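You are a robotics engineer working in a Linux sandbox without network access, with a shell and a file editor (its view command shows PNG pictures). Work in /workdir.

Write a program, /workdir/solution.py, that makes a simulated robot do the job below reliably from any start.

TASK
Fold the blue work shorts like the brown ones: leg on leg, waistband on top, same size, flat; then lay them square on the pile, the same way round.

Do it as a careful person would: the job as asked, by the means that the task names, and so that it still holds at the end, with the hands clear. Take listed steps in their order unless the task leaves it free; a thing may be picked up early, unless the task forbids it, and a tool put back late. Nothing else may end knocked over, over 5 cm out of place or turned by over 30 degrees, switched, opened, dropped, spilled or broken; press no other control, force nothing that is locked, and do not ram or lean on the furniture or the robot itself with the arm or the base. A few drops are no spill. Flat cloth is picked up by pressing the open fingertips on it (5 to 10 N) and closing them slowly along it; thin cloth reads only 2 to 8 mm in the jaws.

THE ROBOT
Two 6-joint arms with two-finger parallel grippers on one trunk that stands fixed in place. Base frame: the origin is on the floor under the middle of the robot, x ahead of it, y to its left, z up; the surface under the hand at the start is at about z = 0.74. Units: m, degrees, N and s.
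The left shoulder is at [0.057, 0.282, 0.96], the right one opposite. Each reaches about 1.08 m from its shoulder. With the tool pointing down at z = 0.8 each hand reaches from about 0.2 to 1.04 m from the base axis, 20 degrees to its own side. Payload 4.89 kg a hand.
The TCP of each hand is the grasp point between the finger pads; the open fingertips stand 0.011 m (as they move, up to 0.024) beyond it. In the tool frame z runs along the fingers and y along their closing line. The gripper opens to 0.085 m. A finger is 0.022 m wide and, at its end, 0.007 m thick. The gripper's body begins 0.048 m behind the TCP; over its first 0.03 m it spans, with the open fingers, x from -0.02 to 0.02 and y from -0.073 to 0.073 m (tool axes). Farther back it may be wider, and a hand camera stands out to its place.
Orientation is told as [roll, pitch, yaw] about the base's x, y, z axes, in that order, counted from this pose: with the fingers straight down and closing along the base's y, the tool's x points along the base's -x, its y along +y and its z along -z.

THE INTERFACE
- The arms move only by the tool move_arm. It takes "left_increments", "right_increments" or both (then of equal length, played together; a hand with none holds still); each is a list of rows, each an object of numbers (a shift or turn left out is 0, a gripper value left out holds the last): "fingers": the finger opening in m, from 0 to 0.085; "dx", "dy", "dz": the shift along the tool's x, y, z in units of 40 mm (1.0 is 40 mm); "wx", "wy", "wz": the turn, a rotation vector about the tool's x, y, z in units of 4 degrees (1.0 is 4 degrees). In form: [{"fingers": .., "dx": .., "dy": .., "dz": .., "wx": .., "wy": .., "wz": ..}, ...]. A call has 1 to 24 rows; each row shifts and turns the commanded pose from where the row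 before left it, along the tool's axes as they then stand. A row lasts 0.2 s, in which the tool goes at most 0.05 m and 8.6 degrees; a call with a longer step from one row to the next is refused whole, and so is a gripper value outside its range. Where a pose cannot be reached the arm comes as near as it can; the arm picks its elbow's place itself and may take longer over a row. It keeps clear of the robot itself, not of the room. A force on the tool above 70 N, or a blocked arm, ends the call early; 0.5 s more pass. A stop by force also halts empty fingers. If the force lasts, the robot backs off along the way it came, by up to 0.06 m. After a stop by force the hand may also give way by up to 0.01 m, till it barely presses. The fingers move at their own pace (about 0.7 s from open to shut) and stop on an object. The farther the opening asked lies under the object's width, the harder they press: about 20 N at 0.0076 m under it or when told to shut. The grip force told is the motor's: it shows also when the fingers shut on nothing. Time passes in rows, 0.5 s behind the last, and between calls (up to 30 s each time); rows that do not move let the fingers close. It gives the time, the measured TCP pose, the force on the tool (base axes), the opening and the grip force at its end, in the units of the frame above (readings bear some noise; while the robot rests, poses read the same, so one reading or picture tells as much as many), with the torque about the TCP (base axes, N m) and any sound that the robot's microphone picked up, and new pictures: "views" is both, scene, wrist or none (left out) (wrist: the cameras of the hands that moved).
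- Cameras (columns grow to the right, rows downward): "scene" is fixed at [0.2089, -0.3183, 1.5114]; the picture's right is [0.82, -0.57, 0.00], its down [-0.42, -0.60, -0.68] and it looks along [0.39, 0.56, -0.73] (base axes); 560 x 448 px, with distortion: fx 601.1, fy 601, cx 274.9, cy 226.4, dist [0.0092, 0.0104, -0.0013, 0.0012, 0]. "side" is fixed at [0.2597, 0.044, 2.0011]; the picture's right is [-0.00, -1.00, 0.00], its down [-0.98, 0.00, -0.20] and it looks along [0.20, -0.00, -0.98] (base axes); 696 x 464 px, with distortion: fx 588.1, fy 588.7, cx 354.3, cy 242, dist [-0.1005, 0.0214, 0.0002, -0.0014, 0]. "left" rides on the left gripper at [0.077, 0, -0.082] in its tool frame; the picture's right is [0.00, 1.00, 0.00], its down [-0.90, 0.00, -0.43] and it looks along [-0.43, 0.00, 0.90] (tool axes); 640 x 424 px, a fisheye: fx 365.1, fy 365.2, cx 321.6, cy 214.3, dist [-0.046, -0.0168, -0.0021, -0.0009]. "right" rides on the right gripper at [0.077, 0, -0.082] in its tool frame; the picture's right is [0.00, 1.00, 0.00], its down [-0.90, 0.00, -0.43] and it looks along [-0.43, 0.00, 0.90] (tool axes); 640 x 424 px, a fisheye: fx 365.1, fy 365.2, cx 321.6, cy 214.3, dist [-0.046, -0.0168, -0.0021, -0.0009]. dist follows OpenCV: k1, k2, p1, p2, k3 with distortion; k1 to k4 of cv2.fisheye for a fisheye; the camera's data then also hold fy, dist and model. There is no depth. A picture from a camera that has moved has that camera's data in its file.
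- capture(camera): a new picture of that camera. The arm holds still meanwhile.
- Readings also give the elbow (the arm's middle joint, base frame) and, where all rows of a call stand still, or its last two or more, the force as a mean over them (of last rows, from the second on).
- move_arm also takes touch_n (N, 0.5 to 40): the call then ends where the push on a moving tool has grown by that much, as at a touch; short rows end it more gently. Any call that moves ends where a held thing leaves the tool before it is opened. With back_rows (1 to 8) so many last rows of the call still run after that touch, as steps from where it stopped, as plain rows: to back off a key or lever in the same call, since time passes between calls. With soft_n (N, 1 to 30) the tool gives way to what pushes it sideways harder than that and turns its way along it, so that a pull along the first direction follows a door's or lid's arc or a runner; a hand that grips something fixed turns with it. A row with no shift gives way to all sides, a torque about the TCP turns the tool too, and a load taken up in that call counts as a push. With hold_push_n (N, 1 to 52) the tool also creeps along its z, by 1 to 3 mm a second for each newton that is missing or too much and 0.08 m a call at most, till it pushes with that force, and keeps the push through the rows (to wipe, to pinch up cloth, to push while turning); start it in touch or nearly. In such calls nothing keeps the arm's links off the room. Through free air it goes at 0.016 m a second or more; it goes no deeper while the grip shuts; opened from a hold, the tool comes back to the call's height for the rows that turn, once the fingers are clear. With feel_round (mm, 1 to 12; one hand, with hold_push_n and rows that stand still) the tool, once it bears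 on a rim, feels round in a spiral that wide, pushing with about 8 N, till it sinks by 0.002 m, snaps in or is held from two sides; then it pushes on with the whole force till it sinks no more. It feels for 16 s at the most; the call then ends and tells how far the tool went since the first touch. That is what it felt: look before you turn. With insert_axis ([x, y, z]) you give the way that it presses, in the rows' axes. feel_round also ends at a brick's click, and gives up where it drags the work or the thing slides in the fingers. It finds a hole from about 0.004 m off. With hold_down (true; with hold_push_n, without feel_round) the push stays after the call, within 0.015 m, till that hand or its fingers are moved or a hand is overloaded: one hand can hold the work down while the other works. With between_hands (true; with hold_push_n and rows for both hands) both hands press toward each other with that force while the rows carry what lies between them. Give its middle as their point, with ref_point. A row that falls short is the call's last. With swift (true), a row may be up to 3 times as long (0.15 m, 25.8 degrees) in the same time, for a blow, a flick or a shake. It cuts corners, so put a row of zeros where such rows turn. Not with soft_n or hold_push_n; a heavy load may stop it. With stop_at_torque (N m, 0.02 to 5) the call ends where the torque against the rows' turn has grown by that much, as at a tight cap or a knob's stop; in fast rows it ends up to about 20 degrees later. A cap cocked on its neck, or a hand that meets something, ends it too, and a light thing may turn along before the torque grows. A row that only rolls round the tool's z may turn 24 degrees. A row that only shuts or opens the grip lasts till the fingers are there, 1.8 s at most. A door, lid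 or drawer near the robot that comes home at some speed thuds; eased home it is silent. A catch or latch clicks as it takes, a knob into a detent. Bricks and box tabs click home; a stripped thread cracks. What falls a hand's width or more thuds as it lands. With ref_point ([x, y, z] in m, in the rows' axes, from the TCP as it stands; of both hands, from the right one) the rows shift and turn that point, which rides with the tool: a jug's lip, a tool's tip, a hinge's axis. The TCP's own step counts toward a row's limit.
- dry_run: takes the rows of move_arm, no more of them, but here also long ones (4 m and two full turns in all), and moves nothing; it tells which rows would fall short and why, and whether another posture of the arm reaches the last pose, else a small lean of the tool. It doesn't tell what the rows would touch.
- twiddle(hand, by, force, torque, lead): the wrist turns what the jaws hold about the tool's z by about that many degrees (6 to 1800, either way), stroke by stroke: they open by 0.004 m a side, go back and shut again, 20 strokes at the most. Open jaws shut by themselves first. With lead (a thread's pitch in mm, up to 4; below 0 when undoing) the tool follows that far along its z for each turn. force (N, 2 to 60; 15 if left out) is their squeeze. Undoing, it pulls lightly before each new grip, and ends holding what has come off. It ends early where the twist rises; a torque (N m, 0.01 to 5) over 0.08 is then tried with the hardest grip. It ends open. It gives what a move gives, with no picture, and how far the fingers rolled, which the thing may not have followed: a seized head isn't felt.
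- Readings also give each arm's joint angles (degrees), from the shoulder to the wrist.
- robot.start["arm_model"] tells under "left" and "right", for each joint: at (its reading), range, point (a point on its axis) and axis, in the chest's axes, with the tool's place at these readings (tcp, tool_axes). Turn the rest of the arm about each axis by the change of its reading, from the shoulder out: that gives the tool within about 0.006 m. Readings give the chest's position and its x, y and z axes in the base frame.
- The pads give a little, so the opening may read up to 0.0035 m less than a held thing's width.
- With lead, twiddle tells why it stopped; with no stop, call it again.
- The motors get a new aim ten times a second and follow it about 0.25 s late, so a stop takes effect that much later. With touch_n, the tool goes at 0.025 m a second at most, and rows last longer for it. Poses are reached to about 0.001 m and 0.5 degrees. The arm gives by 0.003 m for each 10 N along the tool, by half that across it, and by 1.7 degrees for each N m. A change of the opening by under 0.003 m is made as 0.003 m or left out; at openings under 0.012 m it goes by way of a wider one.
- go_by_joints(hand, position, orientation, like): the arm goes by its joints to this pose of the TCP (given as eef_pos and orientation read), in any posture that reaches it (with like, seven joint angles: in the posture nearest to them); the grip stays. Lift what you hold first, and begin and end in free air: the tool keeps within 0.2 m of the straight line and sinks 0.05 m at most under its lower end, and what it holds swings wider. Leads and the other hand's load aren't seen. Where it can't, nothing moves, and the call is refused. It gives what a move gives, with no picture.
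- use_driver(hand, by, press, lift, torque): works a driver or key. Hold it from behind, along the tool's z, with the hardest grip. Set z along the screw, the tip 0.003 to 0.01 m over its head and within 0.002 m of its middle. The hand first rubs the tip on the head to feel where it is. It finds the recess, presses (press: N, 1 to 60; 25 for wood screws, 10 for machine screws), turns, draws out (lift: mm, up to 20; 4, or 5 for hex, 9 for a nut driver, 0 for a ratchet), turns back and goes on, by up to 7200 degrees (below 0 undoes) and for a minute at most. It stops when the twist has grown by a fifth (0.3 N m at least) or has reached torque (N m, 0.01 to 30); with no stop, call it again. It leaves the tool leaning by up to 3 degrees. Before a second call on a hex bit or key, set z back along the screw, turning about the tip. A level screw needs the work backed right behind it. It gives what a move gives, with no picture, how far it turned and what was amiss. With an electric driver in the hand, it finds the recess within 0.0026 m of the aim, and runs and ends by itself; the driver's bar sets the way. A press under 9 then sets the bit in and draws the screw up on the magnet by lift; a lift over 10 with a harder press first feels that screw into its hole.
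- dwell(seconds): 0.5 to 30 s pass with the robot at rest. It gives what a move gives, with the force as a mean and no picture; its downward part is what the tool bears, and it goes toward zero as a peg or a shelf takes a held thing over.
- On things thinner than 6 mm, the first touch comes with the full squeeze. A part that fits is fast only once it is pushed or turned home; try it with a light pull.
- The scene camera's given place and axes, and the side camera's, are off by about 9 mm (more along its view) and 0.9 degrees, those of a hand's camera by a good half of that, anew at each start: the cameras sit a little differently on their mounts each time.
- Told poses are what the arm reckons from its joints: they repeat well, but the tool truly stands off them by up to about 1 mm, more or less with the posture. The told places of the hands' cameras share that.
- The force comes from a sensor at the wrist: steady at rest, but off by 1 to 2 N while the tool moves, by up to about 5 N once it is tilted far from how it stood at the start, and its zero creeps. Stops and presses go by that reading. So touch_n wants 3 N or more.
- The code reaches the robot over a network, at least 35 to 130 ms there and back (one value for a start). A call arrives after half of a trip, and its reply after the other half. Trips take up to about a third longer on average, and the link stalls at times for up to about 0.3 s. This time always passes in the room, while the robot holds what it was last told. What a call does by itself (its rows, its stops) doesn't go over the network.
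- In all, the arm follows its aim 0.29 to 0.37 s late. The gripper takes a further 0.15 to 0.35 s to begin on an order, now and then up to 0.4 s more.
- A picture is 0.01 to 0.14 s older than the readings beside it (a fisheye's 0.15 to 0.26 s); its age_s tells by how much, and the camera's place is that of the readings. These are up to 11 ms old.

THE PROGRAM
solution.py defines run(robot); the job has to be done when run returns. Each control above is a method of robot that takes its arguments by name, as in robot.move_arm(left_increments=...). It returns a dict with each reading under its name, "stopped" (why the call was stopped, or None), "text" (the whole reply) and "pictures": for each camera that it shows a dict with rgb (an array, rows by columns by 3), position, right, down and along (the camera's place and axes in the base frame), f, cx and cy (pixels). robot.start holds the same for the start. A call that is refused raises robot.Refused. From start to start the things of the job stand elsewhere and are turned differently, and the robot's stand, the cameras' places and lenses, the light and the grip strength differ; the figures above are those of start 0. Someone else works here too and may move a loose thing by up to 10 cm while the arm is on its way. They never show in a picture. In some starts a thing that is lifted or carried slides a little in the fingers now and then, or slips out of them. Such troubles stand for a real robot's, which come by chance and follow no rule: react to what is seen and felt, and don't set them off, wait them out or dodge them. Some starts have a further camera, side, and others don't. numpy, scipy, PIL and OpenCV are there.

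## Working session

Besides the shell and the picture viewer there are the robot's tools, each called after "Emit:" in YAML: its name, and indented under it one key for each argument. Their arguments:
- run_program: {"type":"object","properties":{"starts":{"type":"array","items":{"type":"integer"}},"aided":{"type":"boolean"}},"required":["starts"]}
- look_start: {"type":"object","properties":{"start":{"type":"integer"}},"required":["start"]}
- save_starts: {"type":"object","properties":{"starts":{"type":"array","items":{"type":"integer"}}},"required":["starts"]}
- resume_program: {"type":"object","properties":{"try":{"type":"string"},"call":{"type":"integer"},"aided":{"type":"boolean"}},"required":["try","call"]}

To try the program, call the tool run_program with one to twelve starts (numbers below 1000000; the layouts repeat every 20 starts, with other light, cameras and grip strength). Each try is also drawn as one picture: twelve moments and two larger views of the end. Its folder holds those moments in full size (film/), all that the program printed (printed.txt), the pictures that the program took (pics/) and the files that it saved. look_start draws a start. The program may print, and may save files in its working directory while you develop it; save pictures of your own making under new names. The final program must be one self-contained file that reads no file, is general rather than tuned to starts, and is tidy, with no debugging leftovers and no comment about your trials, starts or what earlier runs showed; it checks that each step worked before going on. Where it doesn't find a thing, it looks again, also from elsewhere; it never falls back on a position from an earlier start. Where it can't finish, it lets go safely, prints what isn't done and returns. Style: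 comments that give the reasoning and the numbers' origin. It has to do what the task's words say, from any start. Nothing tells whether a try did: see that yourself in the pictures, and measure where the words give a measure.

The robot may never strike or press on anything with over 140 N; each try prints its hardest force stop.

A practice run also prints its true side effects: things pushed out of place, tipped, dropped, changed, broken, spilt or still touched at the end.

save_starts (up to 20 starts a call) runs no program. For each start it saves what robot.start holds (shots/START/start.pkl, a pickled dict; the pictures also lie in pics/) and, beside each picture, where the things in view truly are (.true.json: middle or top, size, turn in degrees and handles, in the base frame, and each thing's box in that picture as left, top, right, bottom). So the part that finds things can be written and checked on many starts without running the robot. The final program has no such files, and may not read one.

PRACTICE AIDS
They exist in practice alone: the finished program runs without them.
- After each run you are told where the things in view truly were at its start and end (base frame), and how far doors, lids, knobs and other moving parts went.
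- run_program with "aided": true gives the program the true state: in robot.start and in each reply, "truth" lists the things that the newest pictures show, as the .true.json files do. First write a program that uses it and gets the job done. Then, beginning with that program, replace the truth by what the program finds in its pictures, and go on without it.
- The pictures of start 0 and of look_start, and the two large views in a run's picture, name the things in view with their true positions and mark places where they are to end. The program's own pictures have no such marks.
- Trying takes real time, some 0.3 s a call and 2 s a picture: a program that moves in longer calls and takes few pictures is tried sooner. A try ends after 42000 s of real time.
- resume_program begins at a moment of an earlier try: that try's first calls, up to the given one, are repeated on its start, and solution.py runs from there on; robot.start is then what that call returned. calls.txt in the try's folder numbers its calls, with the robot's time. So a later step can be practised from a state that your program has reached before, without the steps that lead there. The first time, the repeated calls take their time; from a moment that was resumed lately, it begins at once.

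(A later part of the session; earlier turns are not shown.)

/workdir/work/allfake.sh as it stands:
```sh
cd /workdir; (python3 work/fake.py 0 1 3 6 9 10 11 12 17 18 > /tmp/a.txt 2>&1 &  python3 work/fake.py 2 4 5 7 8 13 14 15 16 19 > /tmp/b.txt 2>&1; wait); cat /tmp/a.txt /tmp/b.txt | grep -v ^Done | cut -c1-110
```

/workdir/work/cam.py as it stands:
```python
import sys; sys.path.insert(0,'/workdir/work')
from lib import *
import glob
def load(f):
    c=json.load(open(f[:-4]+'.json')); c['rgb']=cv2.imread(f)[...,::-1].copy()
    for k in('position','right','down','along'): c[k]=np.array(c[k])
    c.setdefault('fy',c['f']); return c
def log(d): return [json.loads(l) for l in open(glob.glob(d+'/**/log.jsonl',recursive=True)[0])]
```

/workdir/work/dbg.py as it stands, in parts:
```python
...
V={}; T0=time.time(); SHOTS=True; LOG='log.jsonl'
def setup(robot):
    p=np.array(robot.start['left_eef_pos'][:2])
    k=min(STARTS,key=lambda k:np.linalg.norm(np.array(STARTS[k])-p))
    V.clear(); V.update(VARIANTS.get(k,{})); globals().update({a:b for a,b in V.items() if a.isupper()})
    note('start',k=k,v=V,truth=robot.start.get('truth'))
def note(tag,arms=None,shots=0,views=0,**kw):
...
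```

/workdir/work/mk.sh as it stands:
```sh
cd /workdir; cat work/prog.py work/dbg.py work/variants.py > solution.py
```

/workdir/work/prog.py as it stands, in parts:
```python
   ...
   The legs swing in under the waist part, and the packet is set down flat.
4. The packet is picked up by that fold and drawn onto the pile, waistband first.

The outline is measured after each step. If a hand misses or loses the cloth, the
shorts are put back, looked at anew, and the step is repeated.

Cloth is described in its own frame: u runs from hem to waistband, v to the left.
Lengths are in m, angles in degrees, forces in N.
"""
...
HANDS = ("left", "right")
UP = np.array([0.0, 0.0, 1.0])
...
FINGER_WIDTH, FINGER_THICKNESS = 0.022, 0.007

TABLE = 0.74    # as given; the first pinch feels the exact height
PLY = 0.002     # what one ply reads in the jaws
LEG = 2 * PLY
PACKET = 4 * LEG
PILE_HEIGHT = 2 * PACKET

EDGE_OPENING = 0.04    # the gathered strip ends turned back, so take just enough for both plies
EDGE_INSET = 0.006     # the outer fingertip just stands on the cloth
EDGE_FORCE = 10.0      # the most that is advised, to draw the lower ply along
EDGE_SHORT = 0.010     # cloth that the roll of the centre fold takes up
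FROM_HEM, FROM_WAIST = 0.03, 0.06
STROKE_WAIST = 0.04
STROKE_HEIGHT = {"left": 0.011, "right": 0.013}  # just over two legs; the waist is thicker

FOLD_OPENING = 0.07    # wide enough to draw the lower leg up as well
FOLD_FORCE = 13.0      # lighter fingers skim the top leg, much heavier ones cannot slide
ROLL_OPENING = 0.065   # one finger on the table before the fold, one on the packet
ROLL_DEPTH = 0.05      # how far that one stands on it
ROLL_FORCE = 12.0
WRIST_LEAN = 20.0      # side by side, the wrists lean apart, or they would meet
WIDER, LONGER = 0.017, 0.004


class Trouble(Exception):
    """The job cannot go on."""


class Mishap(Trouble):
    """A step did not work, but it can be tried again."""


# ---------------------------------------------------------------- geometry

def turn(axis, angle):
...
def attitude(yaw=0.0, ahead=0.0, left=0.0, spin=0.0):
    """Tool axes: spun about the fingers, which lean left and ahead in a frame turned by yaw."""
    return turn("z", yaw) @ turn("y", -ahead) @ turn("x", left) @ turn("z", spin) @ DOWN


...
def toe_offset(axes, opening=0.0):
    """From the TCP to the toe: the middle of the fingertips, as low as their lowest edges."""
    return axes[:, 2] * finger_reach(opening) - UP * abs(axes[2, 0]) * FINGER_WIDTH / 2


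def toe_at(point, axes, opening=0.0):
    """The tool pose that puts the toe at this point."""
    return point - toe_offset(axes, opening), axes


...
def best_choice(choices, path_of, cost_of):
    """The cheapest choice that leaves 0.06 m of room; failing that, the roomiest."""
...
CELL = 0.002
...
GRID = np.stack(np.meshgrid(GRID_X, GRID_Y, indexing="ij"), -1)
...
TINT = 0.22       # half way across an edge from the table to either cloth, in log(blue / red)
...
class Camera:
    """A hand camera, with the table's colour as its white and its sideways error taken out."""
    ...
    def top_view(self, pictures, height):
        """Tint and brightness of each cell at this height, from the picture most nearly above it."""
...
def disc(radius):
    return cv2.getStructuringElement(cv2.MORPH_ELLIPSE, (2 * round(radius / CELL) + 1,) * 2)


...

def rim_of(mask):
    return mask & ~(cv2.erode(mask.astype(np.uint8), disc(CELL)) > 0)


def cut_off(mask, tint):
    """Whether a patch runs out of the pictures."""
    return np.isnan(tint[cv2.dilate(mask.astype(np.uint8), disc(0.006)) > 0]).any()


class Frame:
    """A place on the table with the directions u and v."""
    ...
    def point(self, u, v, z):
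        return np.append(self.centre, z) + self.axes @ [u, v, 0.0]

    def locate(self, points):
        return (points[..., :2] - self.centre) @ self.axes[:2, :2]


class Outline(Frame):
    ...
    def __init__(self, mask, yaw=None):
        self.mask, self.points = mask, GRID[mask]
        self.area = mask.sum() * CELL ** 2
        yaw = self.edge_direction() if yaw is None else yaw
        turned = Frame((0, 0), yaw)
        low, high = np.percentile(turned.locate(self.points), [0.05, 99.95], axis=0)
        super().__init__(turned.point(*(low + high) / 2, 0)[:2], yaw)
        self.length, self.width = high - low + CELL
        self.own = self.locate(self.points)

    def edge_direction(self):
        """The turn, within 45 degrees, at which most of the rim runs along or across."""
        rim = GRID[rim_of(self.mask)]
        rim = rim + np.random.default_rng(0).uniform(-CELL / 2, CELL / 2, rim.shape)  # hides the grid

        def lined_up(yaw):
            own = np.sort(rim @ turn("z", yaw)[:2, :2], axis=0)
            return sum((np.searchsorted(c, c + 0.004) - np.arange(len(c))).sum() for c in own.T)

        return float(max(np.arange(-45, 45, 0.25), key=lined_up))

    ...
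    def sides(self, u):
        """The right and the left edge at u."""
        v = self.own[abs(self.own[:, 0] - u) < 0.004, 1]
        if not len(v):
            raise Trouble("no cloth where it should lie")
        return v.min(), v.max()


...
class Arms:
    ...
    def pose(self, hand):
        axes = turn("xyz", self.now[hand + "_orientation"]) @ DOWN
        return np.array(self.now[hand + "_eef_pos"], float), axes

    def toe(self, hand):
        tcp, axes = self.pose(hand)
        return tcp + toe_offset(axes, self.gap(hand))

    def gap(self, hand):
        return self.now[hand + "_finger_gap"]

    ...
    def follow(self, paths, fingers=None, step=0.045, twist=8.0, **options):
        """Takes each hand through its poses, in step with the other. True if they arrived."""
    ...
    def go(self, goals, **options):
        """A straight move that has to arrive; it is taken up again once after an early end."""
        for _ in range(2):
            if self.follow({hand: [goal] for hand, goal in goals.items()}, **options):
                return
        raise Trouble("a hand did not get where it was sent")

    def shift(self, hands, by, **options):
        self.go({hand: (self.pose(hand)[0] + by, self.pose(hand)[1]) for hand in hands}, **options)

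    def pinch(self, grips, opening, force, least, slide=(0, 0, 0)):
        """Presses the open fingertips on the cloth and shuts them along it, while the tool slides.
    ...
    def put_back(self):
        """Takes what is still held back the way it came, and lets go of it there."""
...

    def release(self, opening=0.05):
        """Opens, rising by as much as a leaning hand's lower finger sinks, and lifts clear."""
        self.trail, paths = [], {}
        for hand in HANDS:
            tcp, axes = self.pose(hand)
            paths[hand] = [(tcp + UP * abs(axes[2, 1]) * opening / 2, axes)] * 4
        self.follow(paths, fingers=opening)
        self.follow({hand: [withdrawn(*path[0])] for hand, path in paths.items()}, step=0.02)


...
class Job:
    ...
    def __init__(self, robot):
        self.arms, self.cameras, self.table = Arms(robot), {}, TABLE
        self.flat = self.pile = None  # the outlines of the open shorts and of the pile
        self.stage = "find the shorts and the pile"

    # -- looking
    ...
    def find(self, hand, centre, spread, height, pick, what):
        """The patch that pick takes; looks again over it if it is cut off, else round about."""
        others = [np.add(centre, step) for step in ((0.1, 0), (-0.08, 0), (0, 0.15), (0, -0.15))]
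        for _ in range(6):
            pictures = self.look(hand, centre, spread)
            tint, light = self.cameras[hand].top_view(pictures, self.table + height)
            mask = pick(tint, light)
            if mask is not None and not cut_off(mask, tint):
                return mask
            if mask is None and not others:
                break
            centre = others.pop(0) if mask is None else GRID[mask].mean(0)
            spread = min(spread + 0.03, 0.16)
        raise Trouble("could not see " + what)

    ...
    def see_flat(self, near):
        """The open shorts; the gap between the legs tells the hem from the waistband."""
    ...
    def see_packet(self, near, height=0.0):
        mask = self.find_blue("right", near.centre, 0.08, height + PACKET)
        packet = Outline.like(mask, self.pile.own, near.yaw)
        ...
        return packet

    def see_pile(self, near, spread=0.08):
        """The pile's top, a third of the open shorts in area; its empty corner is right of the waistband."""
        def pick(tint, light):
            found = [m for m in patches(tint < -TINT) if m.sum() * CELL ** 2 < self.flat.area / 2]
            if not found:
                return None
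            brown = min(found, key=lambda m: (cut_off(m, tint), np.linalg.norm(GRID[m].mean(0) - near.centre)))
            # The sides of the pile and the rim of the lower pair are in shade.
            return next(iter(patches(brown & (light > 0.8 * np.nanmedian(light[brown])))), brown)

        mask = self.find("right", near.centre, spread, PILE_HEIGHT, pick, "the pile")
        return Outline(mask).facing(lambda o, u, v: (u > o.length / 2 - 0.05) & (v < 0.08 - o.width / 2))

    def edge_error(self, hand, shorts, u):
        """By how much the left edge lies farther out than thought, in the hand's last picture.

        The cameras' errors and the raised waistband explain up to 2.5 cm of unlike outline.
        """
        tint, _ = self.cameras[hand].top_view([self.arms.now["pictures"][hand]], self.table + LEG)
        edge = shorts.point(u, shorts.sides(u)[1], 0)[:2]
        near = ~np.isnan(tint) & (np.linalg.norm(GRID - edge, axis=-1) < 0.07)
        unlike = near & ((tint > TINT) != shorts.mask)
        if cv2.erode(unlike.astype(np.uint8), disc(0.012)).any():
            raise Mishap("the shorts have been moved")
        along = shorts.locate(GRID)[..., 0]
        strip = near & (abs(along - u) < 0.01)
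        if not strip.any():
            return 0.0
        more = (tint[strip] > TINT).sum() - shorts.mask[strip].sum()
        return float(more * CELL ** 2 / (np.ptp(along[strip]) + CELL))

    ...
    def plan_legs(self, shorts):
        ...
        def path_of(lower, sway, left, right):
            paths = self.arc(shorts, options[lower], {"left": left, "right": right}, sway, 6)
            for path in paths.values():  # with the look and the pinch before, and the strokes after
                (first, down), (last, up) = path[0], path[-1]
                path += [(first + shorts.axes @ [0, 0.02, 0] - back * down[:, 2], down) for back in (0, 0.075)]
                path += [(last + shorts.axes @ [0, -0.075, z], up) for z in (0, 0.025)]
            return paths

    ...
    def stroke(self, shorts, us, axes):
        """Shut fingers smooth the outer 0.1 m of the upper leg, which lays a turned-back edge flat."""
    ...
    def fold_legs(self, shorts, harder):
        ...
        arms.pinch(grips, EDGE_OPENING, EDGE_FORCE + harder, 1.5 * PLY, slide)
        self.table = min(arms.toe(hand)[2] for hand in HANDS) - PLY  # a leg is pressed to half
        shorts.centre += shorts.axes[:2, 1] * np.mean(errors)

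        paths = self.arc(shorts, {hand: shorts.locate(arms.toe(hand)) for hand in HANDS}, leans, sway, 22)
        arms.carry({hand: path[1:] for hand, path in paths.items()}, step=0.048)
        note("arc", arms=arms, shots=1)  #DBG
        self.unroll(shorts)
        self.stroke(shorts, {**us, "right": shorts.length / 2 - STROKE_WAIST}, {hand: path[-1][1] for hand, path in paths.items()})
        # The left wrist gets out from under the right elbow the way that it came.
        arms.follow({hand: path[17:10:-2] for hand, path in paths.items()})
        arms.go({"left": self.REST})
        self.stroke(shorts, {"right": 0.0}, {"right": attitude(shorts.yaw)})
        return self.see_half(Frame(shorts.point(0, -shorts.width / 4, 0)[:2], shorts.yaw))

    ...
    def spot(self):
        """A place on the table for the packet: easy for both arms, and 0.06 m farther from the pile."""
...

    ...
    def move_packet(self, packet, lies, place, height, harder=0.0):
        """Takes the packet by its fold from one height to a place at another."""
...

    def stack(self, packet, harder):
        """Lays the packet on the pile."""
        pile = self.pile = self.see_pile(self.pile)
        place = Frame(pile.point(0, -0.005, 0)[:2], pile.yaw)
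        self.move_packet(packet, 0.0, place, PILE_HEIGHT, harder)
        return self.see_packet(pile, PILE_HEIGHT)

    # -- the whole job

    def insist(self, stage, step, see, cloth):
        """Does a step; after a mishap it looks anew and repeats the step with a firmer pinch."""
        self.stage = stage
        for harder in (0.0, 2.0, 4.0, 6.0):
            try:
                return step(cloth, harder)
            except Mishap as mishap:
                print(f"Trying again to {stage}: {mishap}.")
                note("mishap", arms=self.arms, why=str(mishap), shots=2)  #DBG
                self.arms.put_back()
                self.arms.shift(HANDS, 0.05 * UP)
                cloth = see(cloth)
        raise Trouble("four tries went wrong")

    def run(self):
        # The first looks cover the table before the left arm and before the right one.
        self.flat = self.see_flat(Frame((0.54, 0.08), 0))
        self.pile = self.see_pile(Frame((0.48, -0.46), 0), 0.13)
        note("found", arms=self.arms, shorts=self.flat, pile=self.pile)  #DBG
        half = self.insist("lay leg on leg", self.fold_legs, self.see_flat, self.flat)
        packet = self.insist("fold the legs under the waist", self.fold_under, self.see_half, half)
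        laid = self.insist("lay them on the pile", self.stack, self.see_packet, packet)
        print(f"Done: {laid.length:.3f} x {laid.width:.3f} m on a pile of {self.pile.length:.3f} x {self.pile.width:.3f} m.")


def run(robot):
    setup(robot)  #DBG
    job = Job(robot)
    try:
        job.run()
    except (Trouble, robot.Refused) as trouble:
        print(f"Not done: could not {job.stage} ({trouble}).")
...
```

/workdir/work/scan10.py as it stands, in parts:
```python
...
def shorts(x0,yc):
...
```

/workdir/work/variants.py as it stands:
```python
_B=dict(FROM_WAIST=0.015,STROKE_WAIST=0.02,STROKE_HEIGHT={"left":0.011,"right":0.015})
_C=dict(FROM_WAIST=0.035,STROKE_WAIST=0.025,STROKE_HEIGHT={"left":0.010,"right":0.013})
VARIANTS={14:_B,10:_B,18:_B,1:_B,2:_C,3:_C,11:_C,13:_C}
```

View /workdir/work/t.png

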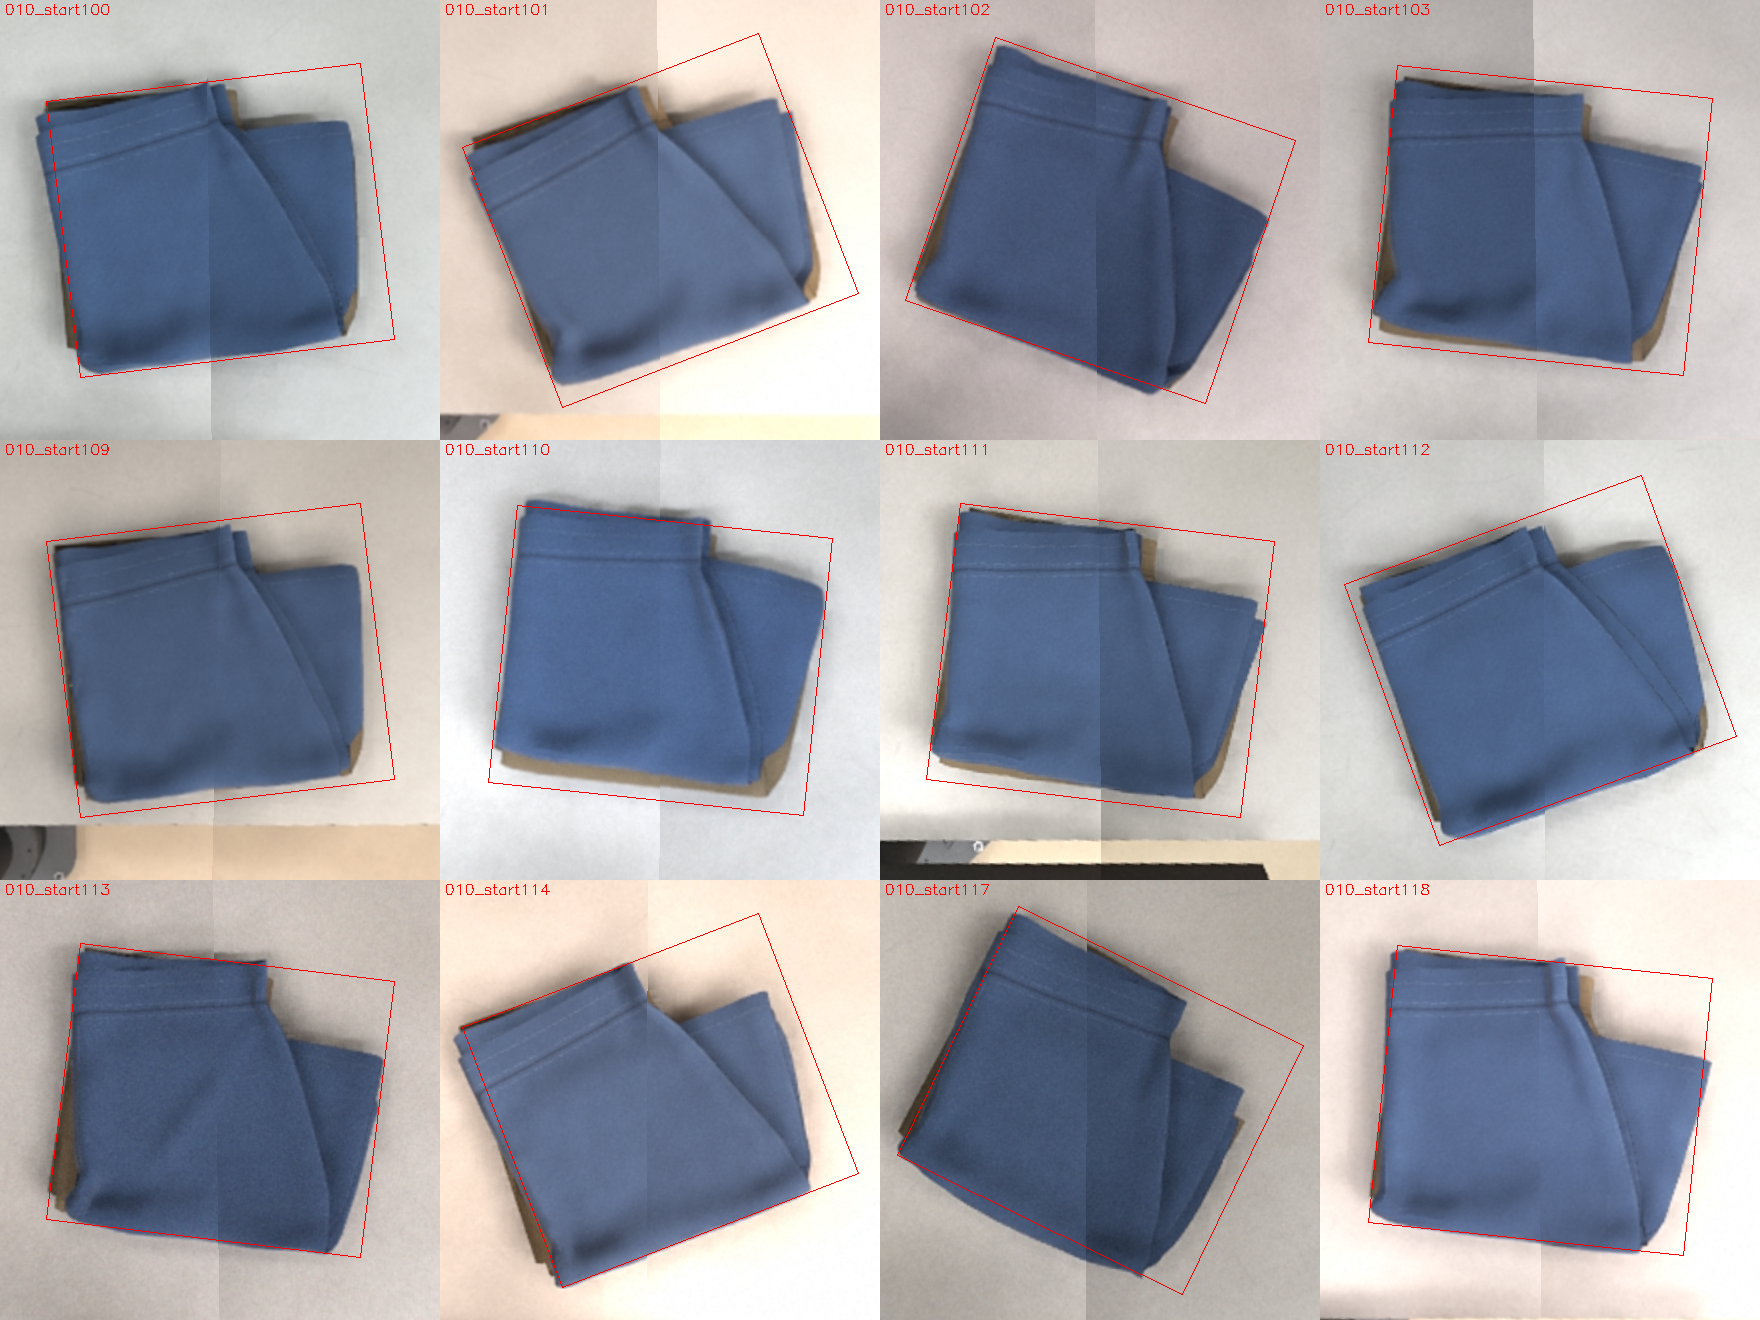

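```bash
cd /workdir; cat > work/ed1.py <<'EOF'
s=open('/workdir/work/prog_010.py').read()
def rep(a,b):
    global s
    assert s.count(a)==1,(s.count(a),a)
    s=s.replace(a,b)

rep('''4. The packet is picked up by that fold and drawn onto the pile, waistband first.

The outline is measured after each step. If a hand misses or loses the cloth, the
shorts are put back, looked at anew, and the step is repeated.
''','''4. The packet is picked up by that fold and drawn onto the pile, waistband first.
5. The right hand presses the fold flat.

The outline is measured after each step. If a hand misses or loses the cloth, the
shorts are put back, looked at anew, and the step is repeated. A packet that lies
off the pile's edges is taken down and laid again.
''')
a=s.index('TABLE = 0.74'); b=s.index('class Trouble')
s=s[:a]+'''TABLE = 0.74  # as given; the first pinch feels the exact height
PLY = 0.002   # what one ply reads in the jaws
LEG = 2 * PLY
PACKET = 4 * LEG
PILE_HEIGHT = 2 * PACKET  # two folded pairs
TOLERANCE = 0.025         # what a neat fold may differ from the pile in size and edges

# Leg on leg
EDGE_OPENING = 0.04  # the gathered strip ends turned back, so take just enough for both plies
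EDGE_INSET = 0.006   # the outer fingertip just stands on the cloth
EDGE_FORCE = 10.0    # the most that is advised, to draw the lower ply along
EDGE_SHORT = 0.010   # cloth that the roll of the centre fold takes up
FROM_HEM, FROM_WAIST = 0.03, 0.04  # grips near the ends, so that no loose corner folds over
STROKE_WAIST = 0.025               # the middle of the waistband
STROKE_HEIGHT = {"left": 0.010, "right": 0.013}  # just over two legs; the waist is thicker

# The cross fold
FOLD_OPENING = 0.07  # wide enough to draw the lower leg up as well
FOLD_FORCE = 13.0    # lighter fingers skim the top leg, much heavier ones cannot slide
WRIST_LEAN = 20.0    # side by side, the wrists lean apart, or they would meet
WIDER = 0.017        # the pile's shaded rim, which its outline leaves out
LONGER = 0.008       # cloth that the roll of the cross fold takes up

# Onto the pile
ROLL_OPENING = 0.065  # one finger on the table before the fold, one on the packet
ROLL_DEPTH = 0.05     # how far that one stands on it
ROLL_FORCE = 12.0     # as for the cross fold, less the part that the table bears
PILE_SHIFT = -0.005   # most of the shaded rim is on the right, where the lower hem sticks out
PILE_TURN = -1.5      # the fold is thicker at its left end, so the hanging packet twists back
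PRESS_FORCE = 12.0    # closes the roll; the cloth springs back no less from a harder press


'''+s[b:]

rep('''        return tcp + toe_offset(axes, self.gap(hand))
''','''        return tcp + toe_offset(axes, self.gap(hand))
''')
rep('''    def release(self, opening=0.05):''','''    def back_off(self):
        """Leaves both hands empty and clear of the cloth, whatever they were doing."""
        self.put_back()
        self.follow({h: [(self.pose(h)[0] + 0.05 * UP, self.pose(h)[1])] for h in HANDS})

    def release(self, opening=0.05):''')
rep('''    def shift(self, hands, by, **options):
        self.go({hand: (self.pose(hand)[0] + by, self.pose(hand)[1]) for hand in hands}, **options)

''','')
rep('''        self.flat = self.pile = None  # the outlines of the open shorts and of the pile
''','''        self.flat = self.pile = None  # the outlines of the open shorts and of the pile
        self.view = None              # tint and brightness in the last look
''')
rep('''            tint, light = self.cameras[hand].top_view(pictures, self.table + height)
''','''            tint, light = self.view = self.cameras[hand].top_view(pictures, self.table + height)
''')
rep('''    def see_pile(self, near, spread=0.08):''','''    def see_laid(self, near):
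        return self.see_packet(near, PILE_HEIGHT)

    def see_pile(self, near, spread=0.08):''')
rep('''    def edge_error(self, hand, shorts, u):''','''    def lies_square(self, laid):
        """Whether the packet, as just seen, has its four edges on the pile's, and the pile is still under it."""
        low, high = extent(self.pile.locate(laid.points)) - extent(self.pile.own)
        # The shaded rim makes the pile a little larger than its outline.
        off = np.abs([low + [0, WIDER / 2], high - [0, WIDER / 2]]).max()
        # Brown is a third darker than the table. Beside the slanting seam 3 cm of it may show.
        tint, light = self.view
        brown = (tint < -TINT) & (light < 0.8 * np.nanmedian(light[abs(tint) < TINT / 3]))
        brown = cv2.morphologyEx(brown.astype(np.uint8), cv2.MORPH_OPEN, disc(0.008))
        _, labels = cv2.connectedComponents(brown | grown(laid.mask, 0.006))
        bare = (labels == labels[laid.mask][0]) & ~grown(laid.mask, 0.04)
        note("square", why=[off, bare.sum(), laid.yaw - self.pile.yaw])  #DBG
        return off < TOLERANCE and not bare.any()

    def edge_error(self, hand, shorts, u):''')
rep('''def rim_of(mask):
    return mask & ~(cv2.erode(mask.astype(np.uint8), disc(CELL)) > 0)


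def cut_off(mask, tint):
    """Whether a patch runs out of the pictures."""
    return np.isnan(tint[cv2.dilate(mask.astype(np.uint8), disc(0.006)) > 0]).any()
''','''def grown(mask, by):
    return cv2.dilate(mask.astype(np.uint8), disc(by)) > 0


def cut_off(mask, tint):
    """Whether a patch runs out of the pictures."""
    return np.isnan(tint[grown(mask, 0.006)]).any()


def extent(points):
    """The lowest and the highest coordinates, but for a few stray cells."""
    return np.percentile(points, [0.05, 99.95], axis=0)
''')
rep("np.percentile(turned.locate(self.points), [0.05, 99.95], axis=0)","extent(turned.locate(self.points))")
rep("rim = GRID[rim_of(self.mask)]","rim = GRID[self.mask & grown(~self.mask, CELL)]")
rep('''        self.stroke(shorts, {**us, "right": shorts.length / 2 - STROKE_WAIST}, {hand: path[-1][1] for hand, path in paths.items()})
''','''        self.stroke(shorts, {**us, "right": shorts.length / 2 - STROKE_WAIST},
                    {hand: path[-1][1] for hand, path in paths.items()})
''')
a=s.index('    def stack(self'); 
s=s[:a]+'''    def stack(self, packet, harder):
        """Looks where the pile is now, and lays the packet on it."""
        pile = self.pile = self.see_pile(self.pile)
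        place = Frame(pile.point(0, PILE_SHIFT, 0)[:2], pile.yaw + PILE_TURN)
        place = spoil(place)  #DBG
        self.move_packet(packet, 0.0, place, PILE_HEIGHT, harder)
        return self.see_laid(place)

    def unstack(self, laid, harder):
        self.move_packet(laid, PILE_HEIGHT, self.spot(), 0.0, harder)
        return self.see_packet(self.spot())

    def press_fold(self, laid):
        """Presses straight down on the roll at four places; a stroke would drag the top layer."""
        opening = 0.03  # two fingertips share each press
        u = FINGER_WIDTH - laid.length / 2
        right, left = laid.sides(u)
        top = self.table + PILE_HEIGHT

        def path_of(ahead):
            axes = attitude(self.pile.yaw, ahead)
            path = [toe_at(laid.point(u, v, top + z), axes, opening)
                    for v in np.linspace(left - opening, right + opening, 4)
                    for z in (3.5 * PACKET, PACKET / 2)]  # clear of the open roll, and the layers squeezed
            return {"left": [self.REST] * len(path), "right": path}

        # Near its shoulder, the arm needs the wrist to lean away from it.
        path = path_of(*best_choice([(-10,), (-20,), (-30,)], path_of, abs))["right"]
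        for above, pressed in zip(path[::2], path[1::2]):
            self.arms.go({"right": above}, fingers=opening)
            self.arms.follow({"right": [pressed] * 2}, step=0.005, touch_n=PRESS_FORCE)
            note("pressed", arms=self.arms, why=self.arms.toe("right")[2] - top)  #DBG
            self.arms.go({"right": above})
        return self.see_laid(laid)

    # -- the whole job

    def insist(self, stage, step, see, cloth):
        """Does a step; after a mishap it looks anew and repeats the step with a firmer pinch."""
        self.stage = stage
        for harder in (0.0, 2.0, 4.0, 6.0):
            try:
                return step(cloth, harder)
            except Mishap as mishap:
                print(f"Trying again to {stage}: {mishap}.")
                note("mishap", arms=self.arms, why=str(mishap), shots=2)  #DBG
                self.arms.back_off()
                cloth = see(cloth)
        raise Trouble("four tries went wrong")

    def run(self):
        # The first looks cover the table before the left arm and before the right one.
        self.flat = self.see_flat(Frame((0.54, 0.08), 0))
        self.pile = self.see_pile(Frame((0.48, -0.46), 0), 0.13)
        note("found", arms=self.arms, shorts=self.flat, pile=self.pile)  #DBG
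        half = self.insist("lay leg on leg", self.fold_legs, self.see_flat, self.flat)
        packet = self.insist("fold the legs under the waist", self.fold_under, self.see_half, half)
        for again in (True, True, False):
            laid = self.insist("lay them on the pile", self.stack, self.see_packet, packet)
            if self.lies_square(laid) or not again:
                break
            print("The shorts lie off the pile's edges; laying them again.")
            packet = self.insist("take them off the pile", self.unstack, self.see_laid, laid)

        self.stage = "leave them flat and square on the pile"
        laid = self.press_fold(laid)  # its look leaves both hands high above the table
        sizes = f"{laid.length:.3f} x {laid.width:.3f} m on a pile of {self.pile.length:.3f} x {self.pile.width:.3f} m"
        if max(abs(laid.length - self.pile.length - LONGER), abs(laid.width - self.pile.width - WIDER)) > TOLERANCE:
            raise Trouble("they measure " + sizes)
        if not self.lies_square(laid):
            raise Trouble("they lie off its edges")
        print(f"Done: {sizes}.")


def run(robot):
    setup(robot)  #DBG
    job = Job(robot)
    try:
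        job.run()
    except (Trouble, robot.Refused) as trouble:
        print(f"Not done: could not {job.stage} ({trouble}).")
        note("trouble", arms=job.arms, why=str(trouble), shots=2)  #DBG
        job.arms.back_off()
'''
open('/workdir/work/prog.py','w').write(s)
EOF
python3 work/ed1.py
cat >> work/dbg.py <<'EOF'

def spoil(place):
    d=V.pop('spoil',None)
    return place if d is None else Frame(place.point(d[0],d[1],0)[:2],place.yaw+d[2])
EOF
echo 'VARIANTS={}' > work/variants.py; sh work/mk.sh; sh work/allfake.sh; grep -h '"plan"' /tmp/fake/log*.jsonl | grep -E '"choice": \[-?[0-9]+\]' | sed 's/.*choice//' | tr '\n' ' '; python3 work/chk3.py runs/010_*
```

```text
0 calls 85 sim 149 cpu 7 room [(0.054, 18), (0.059, 20), (0.064, 15), (0.069, 17)] pile [ 0.454 -0.467  7.   ]
1 calls 85 sim 149 cpu 5 room [(0.049, 18), (0.052, 17), (0.059, 15), (0.063, 20)] pile [ 0.463 -0.52  21.   ]
3 calls 85 sim 149 cpu 6 room [(0.057, 9), (0.058, 18), (0.06, 20), (0.063, 13)] pile [ 0.489 -0.42  -6.   ] e
6 calls 85 sim 150 cpu 5 room [(0.064, 63), (0.066, 18), (0.067, 15), (0.067, 62)] pile [ 0.453 -0.476  6.   ]
9 calls 85 sim 149 cpu 6 room [(0.041, 18), (0.045, 17), (0.05, 20), (0.063, 15)] pile [ 0.475 -0.475  7.   ] 
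10 calls 85 sim 148 cpu 7 room [(0.047, 17), (0.054, 18), (0.059, 15), (0.06, 20)] pile [ 0.569 -0.447 -6.   ]
11 calls 85 sim 150 cpu 7 room [(0.061, 15), (0.07, 60), (0.071, 62), (0.072, 18)] pile [ 0.45 -0.38  0.  ] en
12 calls 85 sim 149 cpu 7 room [(0.063, 18), (0.065, 13), (0.065, 20), (0.067, 17)] pile [ 0.543 -0.44  20.   
17 calls 85 sim 147 cpu 7 room [(0.05, 18), (0.051, 17), (0.06, 15), (0.061, 60)] pile [  0.557  -0.496 -26.  
18 calls 85 sim 149 cpu 7 room [(0.067, 60), (0.069, 62), (0.075, 18), (0.077, 15)] pile [ 0.425 -0.378 -6.   
2 calls 85 sim 148 cpu 6 room [(0.055, 18), (0.06, 15), (0.06, 63), (0.061, 20)] pile [  0.437  -0.531 -19.   
4 calls 85 sim 150 cpu 5 room [(0.055, 18), (0.056, 63), (0.057, 62), (0.06, 15)] pile [ 0.394 -0.526 -6.   ] 
5 calls 85 sim 149 cpu 5 room [(0.056, 18), (0.061, 15), (0.062, 20), (0.065, 63)] pile [ 0.434 -0.5   -5.   ]
7 calls 85 sim 149 cpu 6 room [(0.055, 18), (0.06, 15), (0.06, 64), (0.061, 20)] pile [ 0.432 -0.518 11.   ] e
8 calls 85 sim 149 cpu 7 room [(0.054, 18), (0.06, 15), (0.06, 20), (0.065, 17)] pile [ 0.476 -0.487  3.   ] e
13 calls 85 sim 148 cpu 7 room [(0.05, 18), (0.051, 17), (0.06, 15), (0.064, 20)] pile [ 0.509 -0.503 -7.   ] 
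14 calls 85 sim 150 cpu 7 room [(0.055, 18), (0.06, 15), (0.061, 20), (0.066, 17)] pile [ 0.454 -0.526 21.   ]
15 calls 85 sim 148 cpu 7 room [(0.049, 17), (0.05, 18), (0.06, 15), (0.064, 20)] pile [ 0.508 -0.5    4.   ] 
16 calls 85 sim 148 cpu 7 room [(0.049, 17), (0.056, 18), (0.058, 15), (0.06, 20)] pile [ 0.502 -0.443  6.   ]
19 calls 85 sim 150 cpu 7 room [(0.049, 17), (0.05, 18), (0.059, 15), (0.064, 20)] pile [ 0.531 -0.528 18.   ]
": [-10], "room": 0.07383903730226535} ": [-20], "room": 0.08531836290321024} ": [-10], "room": 0.18811348009609902} ": [-10], "room": 0.09061075893512147} ": [-10], "room": 0.14763411626991624} ": [-10], "room": 0.14941763527446855} ": [-20], "room": 0.09331519818946651} ": [-10], "room": 0.1437543187023262} ": [-10], "room": 0.1257277474759268} ": [-10], "room": 0.16522941344036296} ": [-20], "room": 0.09666570595799243} ": [-10], "room": 0.1397760297434703} ": [-10], "room": 0.08750349924126219} ": [-10], "room": 0.12526682532747974} ": [-20], "room": 0.0858459826113809} ": [-10], "room": 0.08326335313957975} ": [-10], "room": 0.08453211020068685} ": [-20], "room": 0.09065658278116367} ": [-10], "room": 0.10275952335431865} ": [-10], "room": 0.10363801235208572} 010_start100 fit 4.5 left 4.5 near 0.6 far 3.8 rect 3.7 | pile left 0.7 near -0.3 far -0.5 rect -0.4 bare 0.006 brown/white 0.62 tint -0.31 0.58
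010_start101 fit 4.2 left 5.3 near -1.3 far 2.5 rect 1.4 | pile left 0.7 near -0.5 far -0.5 rect -0.6 bare 0.017 brown/white 0.67 tint -0.32 0.54
010_start102 fit 1.8 left 2.9 near -3.0 far 1.0 rect -2.6 | pile left 0.6 near -0.5 far -1.2 rect -0.7 bare 0.006 brown/white 0.60 tint -0.32 0.57
010_start103 fit 4.0 left 4.1 near -3.0 far 2.2 rect -3.0 | pile left 0.7 near -0.3 far -0.1 rect -0.3 bare 0.020 brown/white 0.66 tint -0.31 0.58
010_start109 fit 2.5 left 1.6 near -0.4 far 1.1 rect 0.4 | pile left 1.0 near -0.8 far -0.8 rect -0.4 bare 0.006 brown/white 0.70 tint -0.31 0.57
010_start110 fit 2.8 left 0.2 near -1.0 far 0.1 rect -1.2 | pile left 0.1 near 0.4 far -0.5 rect -0.6 bare 0.024 brown/white 0.65 tint -0.30 0.57
010_start111 fit 3.0 left 3.4 near -2.1 far 2.7 rect -0.1 | pile left 0.5 near -0.1 far -0.0 rect 0.1 bare 0.018 brown/white 0.65 tint -0.31 0.57
010_start112 fit 1.2 left 1.3 near 0.3 far 0.1 rect -0.3 | pile left 0.5 near -0.2 far -0.1 rect -0.6 bare 0.006 brown/white 0.66 tint -0.31 0.57
010_start113 fit 2.8 left 8.1 near -0.1 far 3.9 rect 2.4 | pile left 0.9 near -0.5 far -0.7 rect -0.7 bare 0.028 brown/white 0.62 tint -0.32 0.57
010_start114 fit 2.0 left 6.0 near 0.6 far 1.9 rect 1.5 | pile left 0.5 near -0.4 far -0.5 rect -0.4 bare 0.022 brown/white 0.64 tint -0.33 0.54
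010_start117 fit 1.8 left 4.1 near -0.1 far -0.0 rect -0.7 | pile left -0.5 near 0.6 far 0.6 rect -0.3 bare 0.016 brown/white 0.63 tint -0.32 0.57
010_start118 fit 1.5 left 4.3 near -1.0 far 3.1 rect -1.0 | pile left 0.5 near 0.0 far -0.1 rect -0.1 bare 0.012 brown/white 0.64 tint -0.31 0.55
```

```bash
cd /workdir; python3 - <<'EOF'
s=open('work/prog.py').read()
def rep(a,b):
    global s
    assert s.count(a)==1,(s.count(a),a)
    s=s.replace(a,b)
rep("PILE_TURN = -1.5      # the fold is thicker at its left end, so the hanging packet twists back","PILE_TURN = -1.0      # the packet is slightly sheared; this shares that between sides and ends")
rep('''            for path in paths.values():  # with the look and the pinch before, and the strokes after
                (first, down), (last, up) = path[0], path[-1]
                path += [(first + shorts.axes @ [0, 0.02, 0] - back * down[:, 2], down) for back in (0, 0.075)]
                path += [(last + shorts.axes @ [0, -0.075, z], up) for z in (0, 0.025)]
''','''            for hand, path in paths.items():  # with the look and the pinch before, and the strokes after
                (first, down), (last, up) = path[0], path[-1]
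                path += [(first + shorts.axes @ [0, 0.02, 0] - back * down[:, 2], down) for back in (0, 0.075)]
                on = FROM_WAIST + lower - STROKE_WAIST if hand == "right" else 0.0
                path += [(last + shorts.axes @ [u, -0.075, z], up) for u in (0, on) for z in (0, 0.025)]
''')
open('work/prog.py','w').write(s)
EOF
sh work/mk.sh; sh work/allfake.sh; cat /tmp/a.txt | grep Done | head -3; for k in 1 9 10 13 15 16 17 19; do grep -h '"plan"' /tmp/fake/log$k.jsonl | head -1 | sed 's/.*choice//'; done
cat > work/chk4.py <<'EOF'
import sys,importlib.util; sys.path.insert(0,'/workdir/work')
from cam import *
spec=importlib.util.spec_from_file_location('sol','/workdir/work/prog.py'); M=importlib.util.module_from_spec(spec); spec.loader.exec_module(M)
def note(t,**k):
    if t=='square': print(np.round(k['why'],3),end=' ')
M.note=note
for d in sys.argv[1:]:
    class R: start={}
    job=M.Job(R)
    def use(hand,fs):
        pics=[load(f) for f in fs]
        if hand not in job.cameras: job.cameras[hand]=M.Camera(pics[0])
        job.look=lambda *a:pics; return pics
    try:
        use('left',sorted(glob.glob(d+'/pics/*_left.png'))[1:3]); job.flat=job.see_flat(M.Frame((.5,0),0))
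        use('right',sorted(glob.glob(d+'/pics/*_right.png'))[1:3]); P=job.pile=job.see_pile(M.Frame((.48,-.46),0))
        use('right',sorted(glob.glob(d+'/pics/*_right.png'))[-2:]); o=job.see_laid(P)
        print(d,job.lies_square(o),np.round([o.length-P.length-M.LONGER,o.width-P.width-M.WIDER],3))
    except Exception as e: print(d,e)
EOF
python3 work/chk4.py runs/010_* runs/009_*
```

```text
0 calls 85 sim 149 cpu 8 room [(0.054, 18), (0.059, 20), (0.064, 15), (0.069, 17)] pile [ 0.454 -0.467  7.   ]
1 calls 85 sim 149 cpu 7 room [(0.051, 15), (0.053, 18), (0.057, 20), (0.06, 17)] pile [ 0.463 -0.52  21.   ] 
3 calls 85 sim 149 cpu 7 room [(0.057, 9), (0.058, 18), (0.06, 20), (0.063, 13)] pile [ 0.489 -0.42  -6.   ] e
6 calls 85 sim 150 cpu 7 room [(0.063, 63), (0.066, 18), (0.066, 62), (0.067, 15)] pile [ 0.453 -0.476  6.   ]
9 calls 85 sim 149 cpu 6 room [(0.048, 13), (0.048, 20), (0.05, 18), (0.054, 15)] pile [ 0.475 -0.475  7.   ] 
10 calls 85 sim 148 cpu 7 room [(0.047, 17), (0.054, 18), (0.059, 15), (0.06, 20)] pile [ 0.569 -0.447 -6.   ]
11 calls 85 sim 150 cpu 7 room [(0.061, 15), (0.071, 63), (0.072, 18), (0.072, 60)] pile [ 0.45 -0.38  0.  ] e
12 calls 85 sim 149 cpu 7 room [(0.063, 18), (0.065, 13), (0.065, 20), (0.067, 17)] pile [ 0.543 -0.44  20.   
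17 calls 85 sim 148 cpu 6 room [(0.053, 15), (0.055, 18), (0.058, 20), (0.058, 59)] pile [  0.557  -0.496 -26.
18 calls 85 sim 149 cpu 5 room [(0.069, 60), (0.07, 62), (0.075, 18), (0.077, 15)] pile [ 0.425 -0.378 -6.   ]
2 calls 85 sim 148 cpu 7 room [(0.055, 18), (0.06, 15), (0.061, 20), (0.066, 17)] pile [  0.437  -0.531 -19.  
4 calls 85 sim 150 cpu 7 room [(0.055, 18), (0.056, 62), (0.056, 63), (0.06, 15)] pile [ 0.394 -0.526 -6.   ] 
5 calls 85 sim 149 cpu 6 room [(0.056, 18), (0.061, 15), (0.062, 20), (0.064, 63)] pile [ 0.434 -0.5   -5.   ]
7 calls 85 sim 149 cpu 6 room [(0.055, 18), (0.059, 64), (0.06, 15), (0.061, 20)] pile [ 0.432 -0.518 11.   ] 
8 calls 85 sim 149 cpu 6 room [(0.054, 18), (0.06, 15), (0.06, 20), (0.065, 17)] pile [ 0.476 -0.487  3.   ] e
13 calls 85 sim 148 cpu 5 room [(0.053, 15), (0.056, 18), (0.059, 20), (0.062, 17)] pile [ 0.509 -0.503 -7.   
14 calls 85 sim 150 cpu 6 room [(0.055, 18), (0.06, 15), (0.061, 20), (0.066, 17)] pile [ 0.454 -0.526 21.   ]
15 calls 85 sim 148 cpu 6 room [(0.053, 15), (0.056, 18), (0.059, 20), (0.062, 17)] pile [ 0.508 -0.5    4.   
16 calls 85 sim 148 cpu 7 room [(0.049, 17), (0.056, 18), (0.058, 15), (0.06, 20)] pile [ 0.502 -0.443  6.   ]
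19 calls 85 sim 150 cpu 7 room [(0.053, 15), (0.056, 18), (0.059, 20), (0.062, 17)] pile [ 0.531 -0.528 18.   
Done: 0.286 x 0.318 m on a pile of 0.281 x 0.316 m.
Done: 0.288 x 0.321 m on a pile of 0.281 x 0.316 m.
Done: 0.284 x 0.317 m on a pile of 0.281 x 0.316 m.
": [0.0, 0, [-25, -10], [10, 10]], "room": 0.050789032570397886}
": [0.0, 0, [-15, 0], [20, 20]], "room": 0.04632714168096256}
": [0.0, -25, [-5, -5], [30, 10]], "room": 0.05736674651255596}
": [0.0, 0, [-25, -10], [10, 10]], "room": 0.052318105243744036}
": [0.0, 0, [-25, -10], [10, 10]], "room": 0.052704556254952635}
": [0.0, -25, [-5, -5], [30, 10]], "room": 0.05580161127373478}
": [0.0, 0, [-25, -10], [10, 10]], "room": 0.052318105243744036}
": [0.0, 0, [-25, -10], [10, 10]], "room": 0.053490289173108864}
[0.012 0.    4.5  ] runs/010_start100 True [ 0.002 -0.014]
[0.004 0.    4.25 ] runs/010_start101 True [ 0.    -0.005]
[0.008 0.    1.75 ] runs/010_start102 True [ 0.006 -0.01 ]
[0.005 0.    4.   ] runs/010_start103 True [ 0.002 -0.005]
[0.012 0.    2.5  ] runs/010_start109 True [-0.004 -0.02 ]
[0.016 0.    2.75 ] runs/010_start110 True [-0.005 -0.006]
[0.007 0.    3.   ] runs/010_start111 True [-0.004 -0.008]
[0.009 0.    1.25 ] runs/010_start112 True [ 0.003 -0.016]
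[0.007 0.    2.75 ] runs/010_start113 True [ 0.007 -0.01 ]
[0.008 0.    2.   ] runs/010_start114 True [ 0.003 -0.015]
[0.013 0.    1.75 ] runs/010_start117 True [ 0.007 -0.019]
[0.005 0.    1.5  ] runs/010_start118 True [0.003 0.001]
[ 0.027  0.    -7.75 ] runs/009_start0 False [ 0.012 -0.04 ]
runs/009_start1 folded they measure 0.395 x 0.345 m, not 0.276 x 0.305
[0.027 0.    2.75 ] runs/009_start10 False [-0.002 -0.037]
[ 0.021  0.    -1.75 ] runs/009_start11 True [ 0.002 -0.034]
[ 0.023  0.    -2.75 ] runs/009_start12 True [ 0.016 -0.01 ]
[ 0.013  0.    -3.   ] runs/009_start13 True [0.013 0.   ]
[ 0.014 12.    -6.   ] runs/009_start14 False [ 0.012 -0.001]
[ 0.034  0.    -2.   ] runs/009_start17 False [ 0.02  -0.033]
runs/009_start18 could not see the blue shorts
[ 0.013  0.    -2.   ] runs/009_start3 True [ 0.015 -0.013]
[ 0.026  0.    -0.75 ] runs/009_start7 False [-0.001 -0.04 ]
[ 0.03  0.   -7.5 ] runs/009_start9 False [ 0.007 -0.033]
```

```bash
cd /workdir; python3 - <<'EOF'
import json,glob,numpy as np
np.set_printoptions(precision=3,suppress=True,linewidth=200)
for i,d in enumerate(sorted(glob.glob('runs/010_*'))):
    L=[json.loads(l) for l in open(d+'/log.jsonl')]
    l=[l for l in L if l['tag']=='done'][-1]
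    if i==0: print(l['blue']); print(l['brown'])
    b=[t for m in L for t in m.get('brown',[]) if t['centre'][2]>.76][-1]
    a=np.radians(b['yaw']+90); R=np.array([[np.cos(a),-np.sin(a)],[np.sin(a),np.cos(a)]])
    c=(np.array(l['blue']['corners'])[:,:2]-b['centre'][:2])@R; oc=(np.array(l['blue']['own_corners'])[:,:2]-b['centre'][:2])@R
    print(d[-3:],l['blue'].get('size'),'W',round(l['packet']['W'],3),'corners',c.ravel(),'own',oc.ravel())
EOF
python3 work/tops.py work/t.png end runs/009_start14 runs/009_start0 runs/009_start10 runs/009_start17
```

```text
{'name': 'blue work shorts', 'centre': [0.437, -0.446, 0.781], 'corners': [[0.311, -0.335, 0.785], [0.341, -0.595, 0.79], [0.555, -0.605, 0.765], [0.554, -0.29, 0.781]], 'top_z': 0.811, 'own_corners': [[0.555, -0.605, 0.765], [0.527, -0.609, 0.773], [0.59, -0.464, 0.799], [0.591, -0.478, 0.78]], 'lies_open': 0.3, 'neck': [0.554, -0.29, 0.781]}
[{'name': 'folded brown shorts', 'centre': [0.454, -0.467, 0.764], 'size': [0.317, 0.278, 0.016], 'yaw': -83.0, 'tilt': 0, 'foot_top_z': [0.756, 0.772]}, {'name': 'folded brown shorts', 'centre': [0.459, -0.46, 0.748], 'size': [0.317, 0.278, 0.016], 'yaw': -85.0, 'tilt': 0, 'foot_top_z': [0.74, 0.756]}, {'name': 'folded brown shorts', 'centre': [0.454, -0.467, 0.764], 'size': [0.317, 0.278, 0.016], 'yaw': -83.0, 'tilt': 0, 'foot_top_z': [0.756, 0.772]}, {'name': 'folded brown shorts', 'centre': [0.459, -0.46, 0.748], 'size': [0.317, 0.278, 0.016], 'yaw': -85.0, 'tilt': 0, 'foot_top_z': [0.74, 0.756]}, {'name': 'folded brown shorts', 'centre': [0.454, -0.467, 0.764], 'size': [0.317, 0.278, 0.016], 'yaw': -83.0, 'tilt': 0, 'foot_top_z': [0.756, 0.772]}, {'name': 'folded brown shorts', 'centre': [0.459, -0.46, 0.748], 'size': [0.317, 0.278, 0.016], 'yaw': -85.0, 'tilt': 0, 'foot_top_z':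 [0.74, 0.756]}]
100 None W 0.308 corners [-0.126  0.148 -0.128 -0.113  0.083 -0.149  0.121  0.163] own [ 0.083 -0.149  0.055 -0.15   0.135 -0.014  0.135 -0.028]
101 None W 0.317 corners [-0.12   0.157 -0.132 -0.109  0.071 -0.152  0.125  0.161] own [ 0.071 -0.152  0.053 -0.161  0.128 -0.019  0.127 -0.021]
102 None W 0.31 corners [-0.125 -0.115  0.063 -0.158  0.137  0.155 -0.113  0.154] own [ 0.063 -0.158  0.038 -0.148  0.138 -0.024  0.138 -0.029]
103 None W 0.317 corners [-0.131 -0.105  0.074 -0.161  0.129  0.157 -0.109  0.148] own [ 0.074 -0.161  0.058 -0.165  0.134 -0.032  0.131 -0.024]
109 None W 0.3 corners [-0.121  0.149 -0.124 -0.116  0.081 -0.153  0.128  0.151] own [ 0.081 -0.153  0.063 -0.151  0.136 -0.028  0.131 -0.042]
110 None W 0.315 corners [-0.114 -0.109  0.086 -0.157  0.14   0.154 -0.104  0.157] own [ 0.086 -0.157  0.082 -0.141  0.135 -0.025  0.142 -0.031]
111 None W 0.317 corners [-0.127 -0.108  0.078 -0.151  0.131  0.159 -0.113  0.155] own [ 0.078 -0.151  0.057 -0.162  0.129 -0.016  0.132 -0.022]
112 None W 0.307 corners [-0.124  0.145 -0.118 -0.121  0.078 -0.154  0.137  0.15 ] own [ 0.078 -0.154  0.05  -0.146  0.137 -0.022  0.135 -0.043]
113 None W 0.312 corners [-0.13  -0.135  0.061 -0.16   0.126  0.157 -0.124  0.138] own [ 0.061 -0.16   0.015 -0.136  0.138 -0.032  0.138 -0.019]
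114 None W 0.309 corners [-0.127  0.148 -0.135 -0.12   0.062 -0.147  0.131  0.16 ] own [ 0.062 -0.147  0.046 -0.141  0.134 -0.026  0.139 -0.017]
117 None W 0.3 corners [-0.133 -0.124  0.077 -0.134  0.129  0.152 -0.128  0.144] own [ 0.077 -0.134  0.048 -0.144  0.127 -0.043  0.132 -0.019]
118 None W 0.325 corners [-0.127 -0.121  0.059 -0.166  0.129  0.164 -0.119  0.154] own [ 0.059 -0.166  0.037 -0.16   0.137 -0.012  0.138 -0.022]
```

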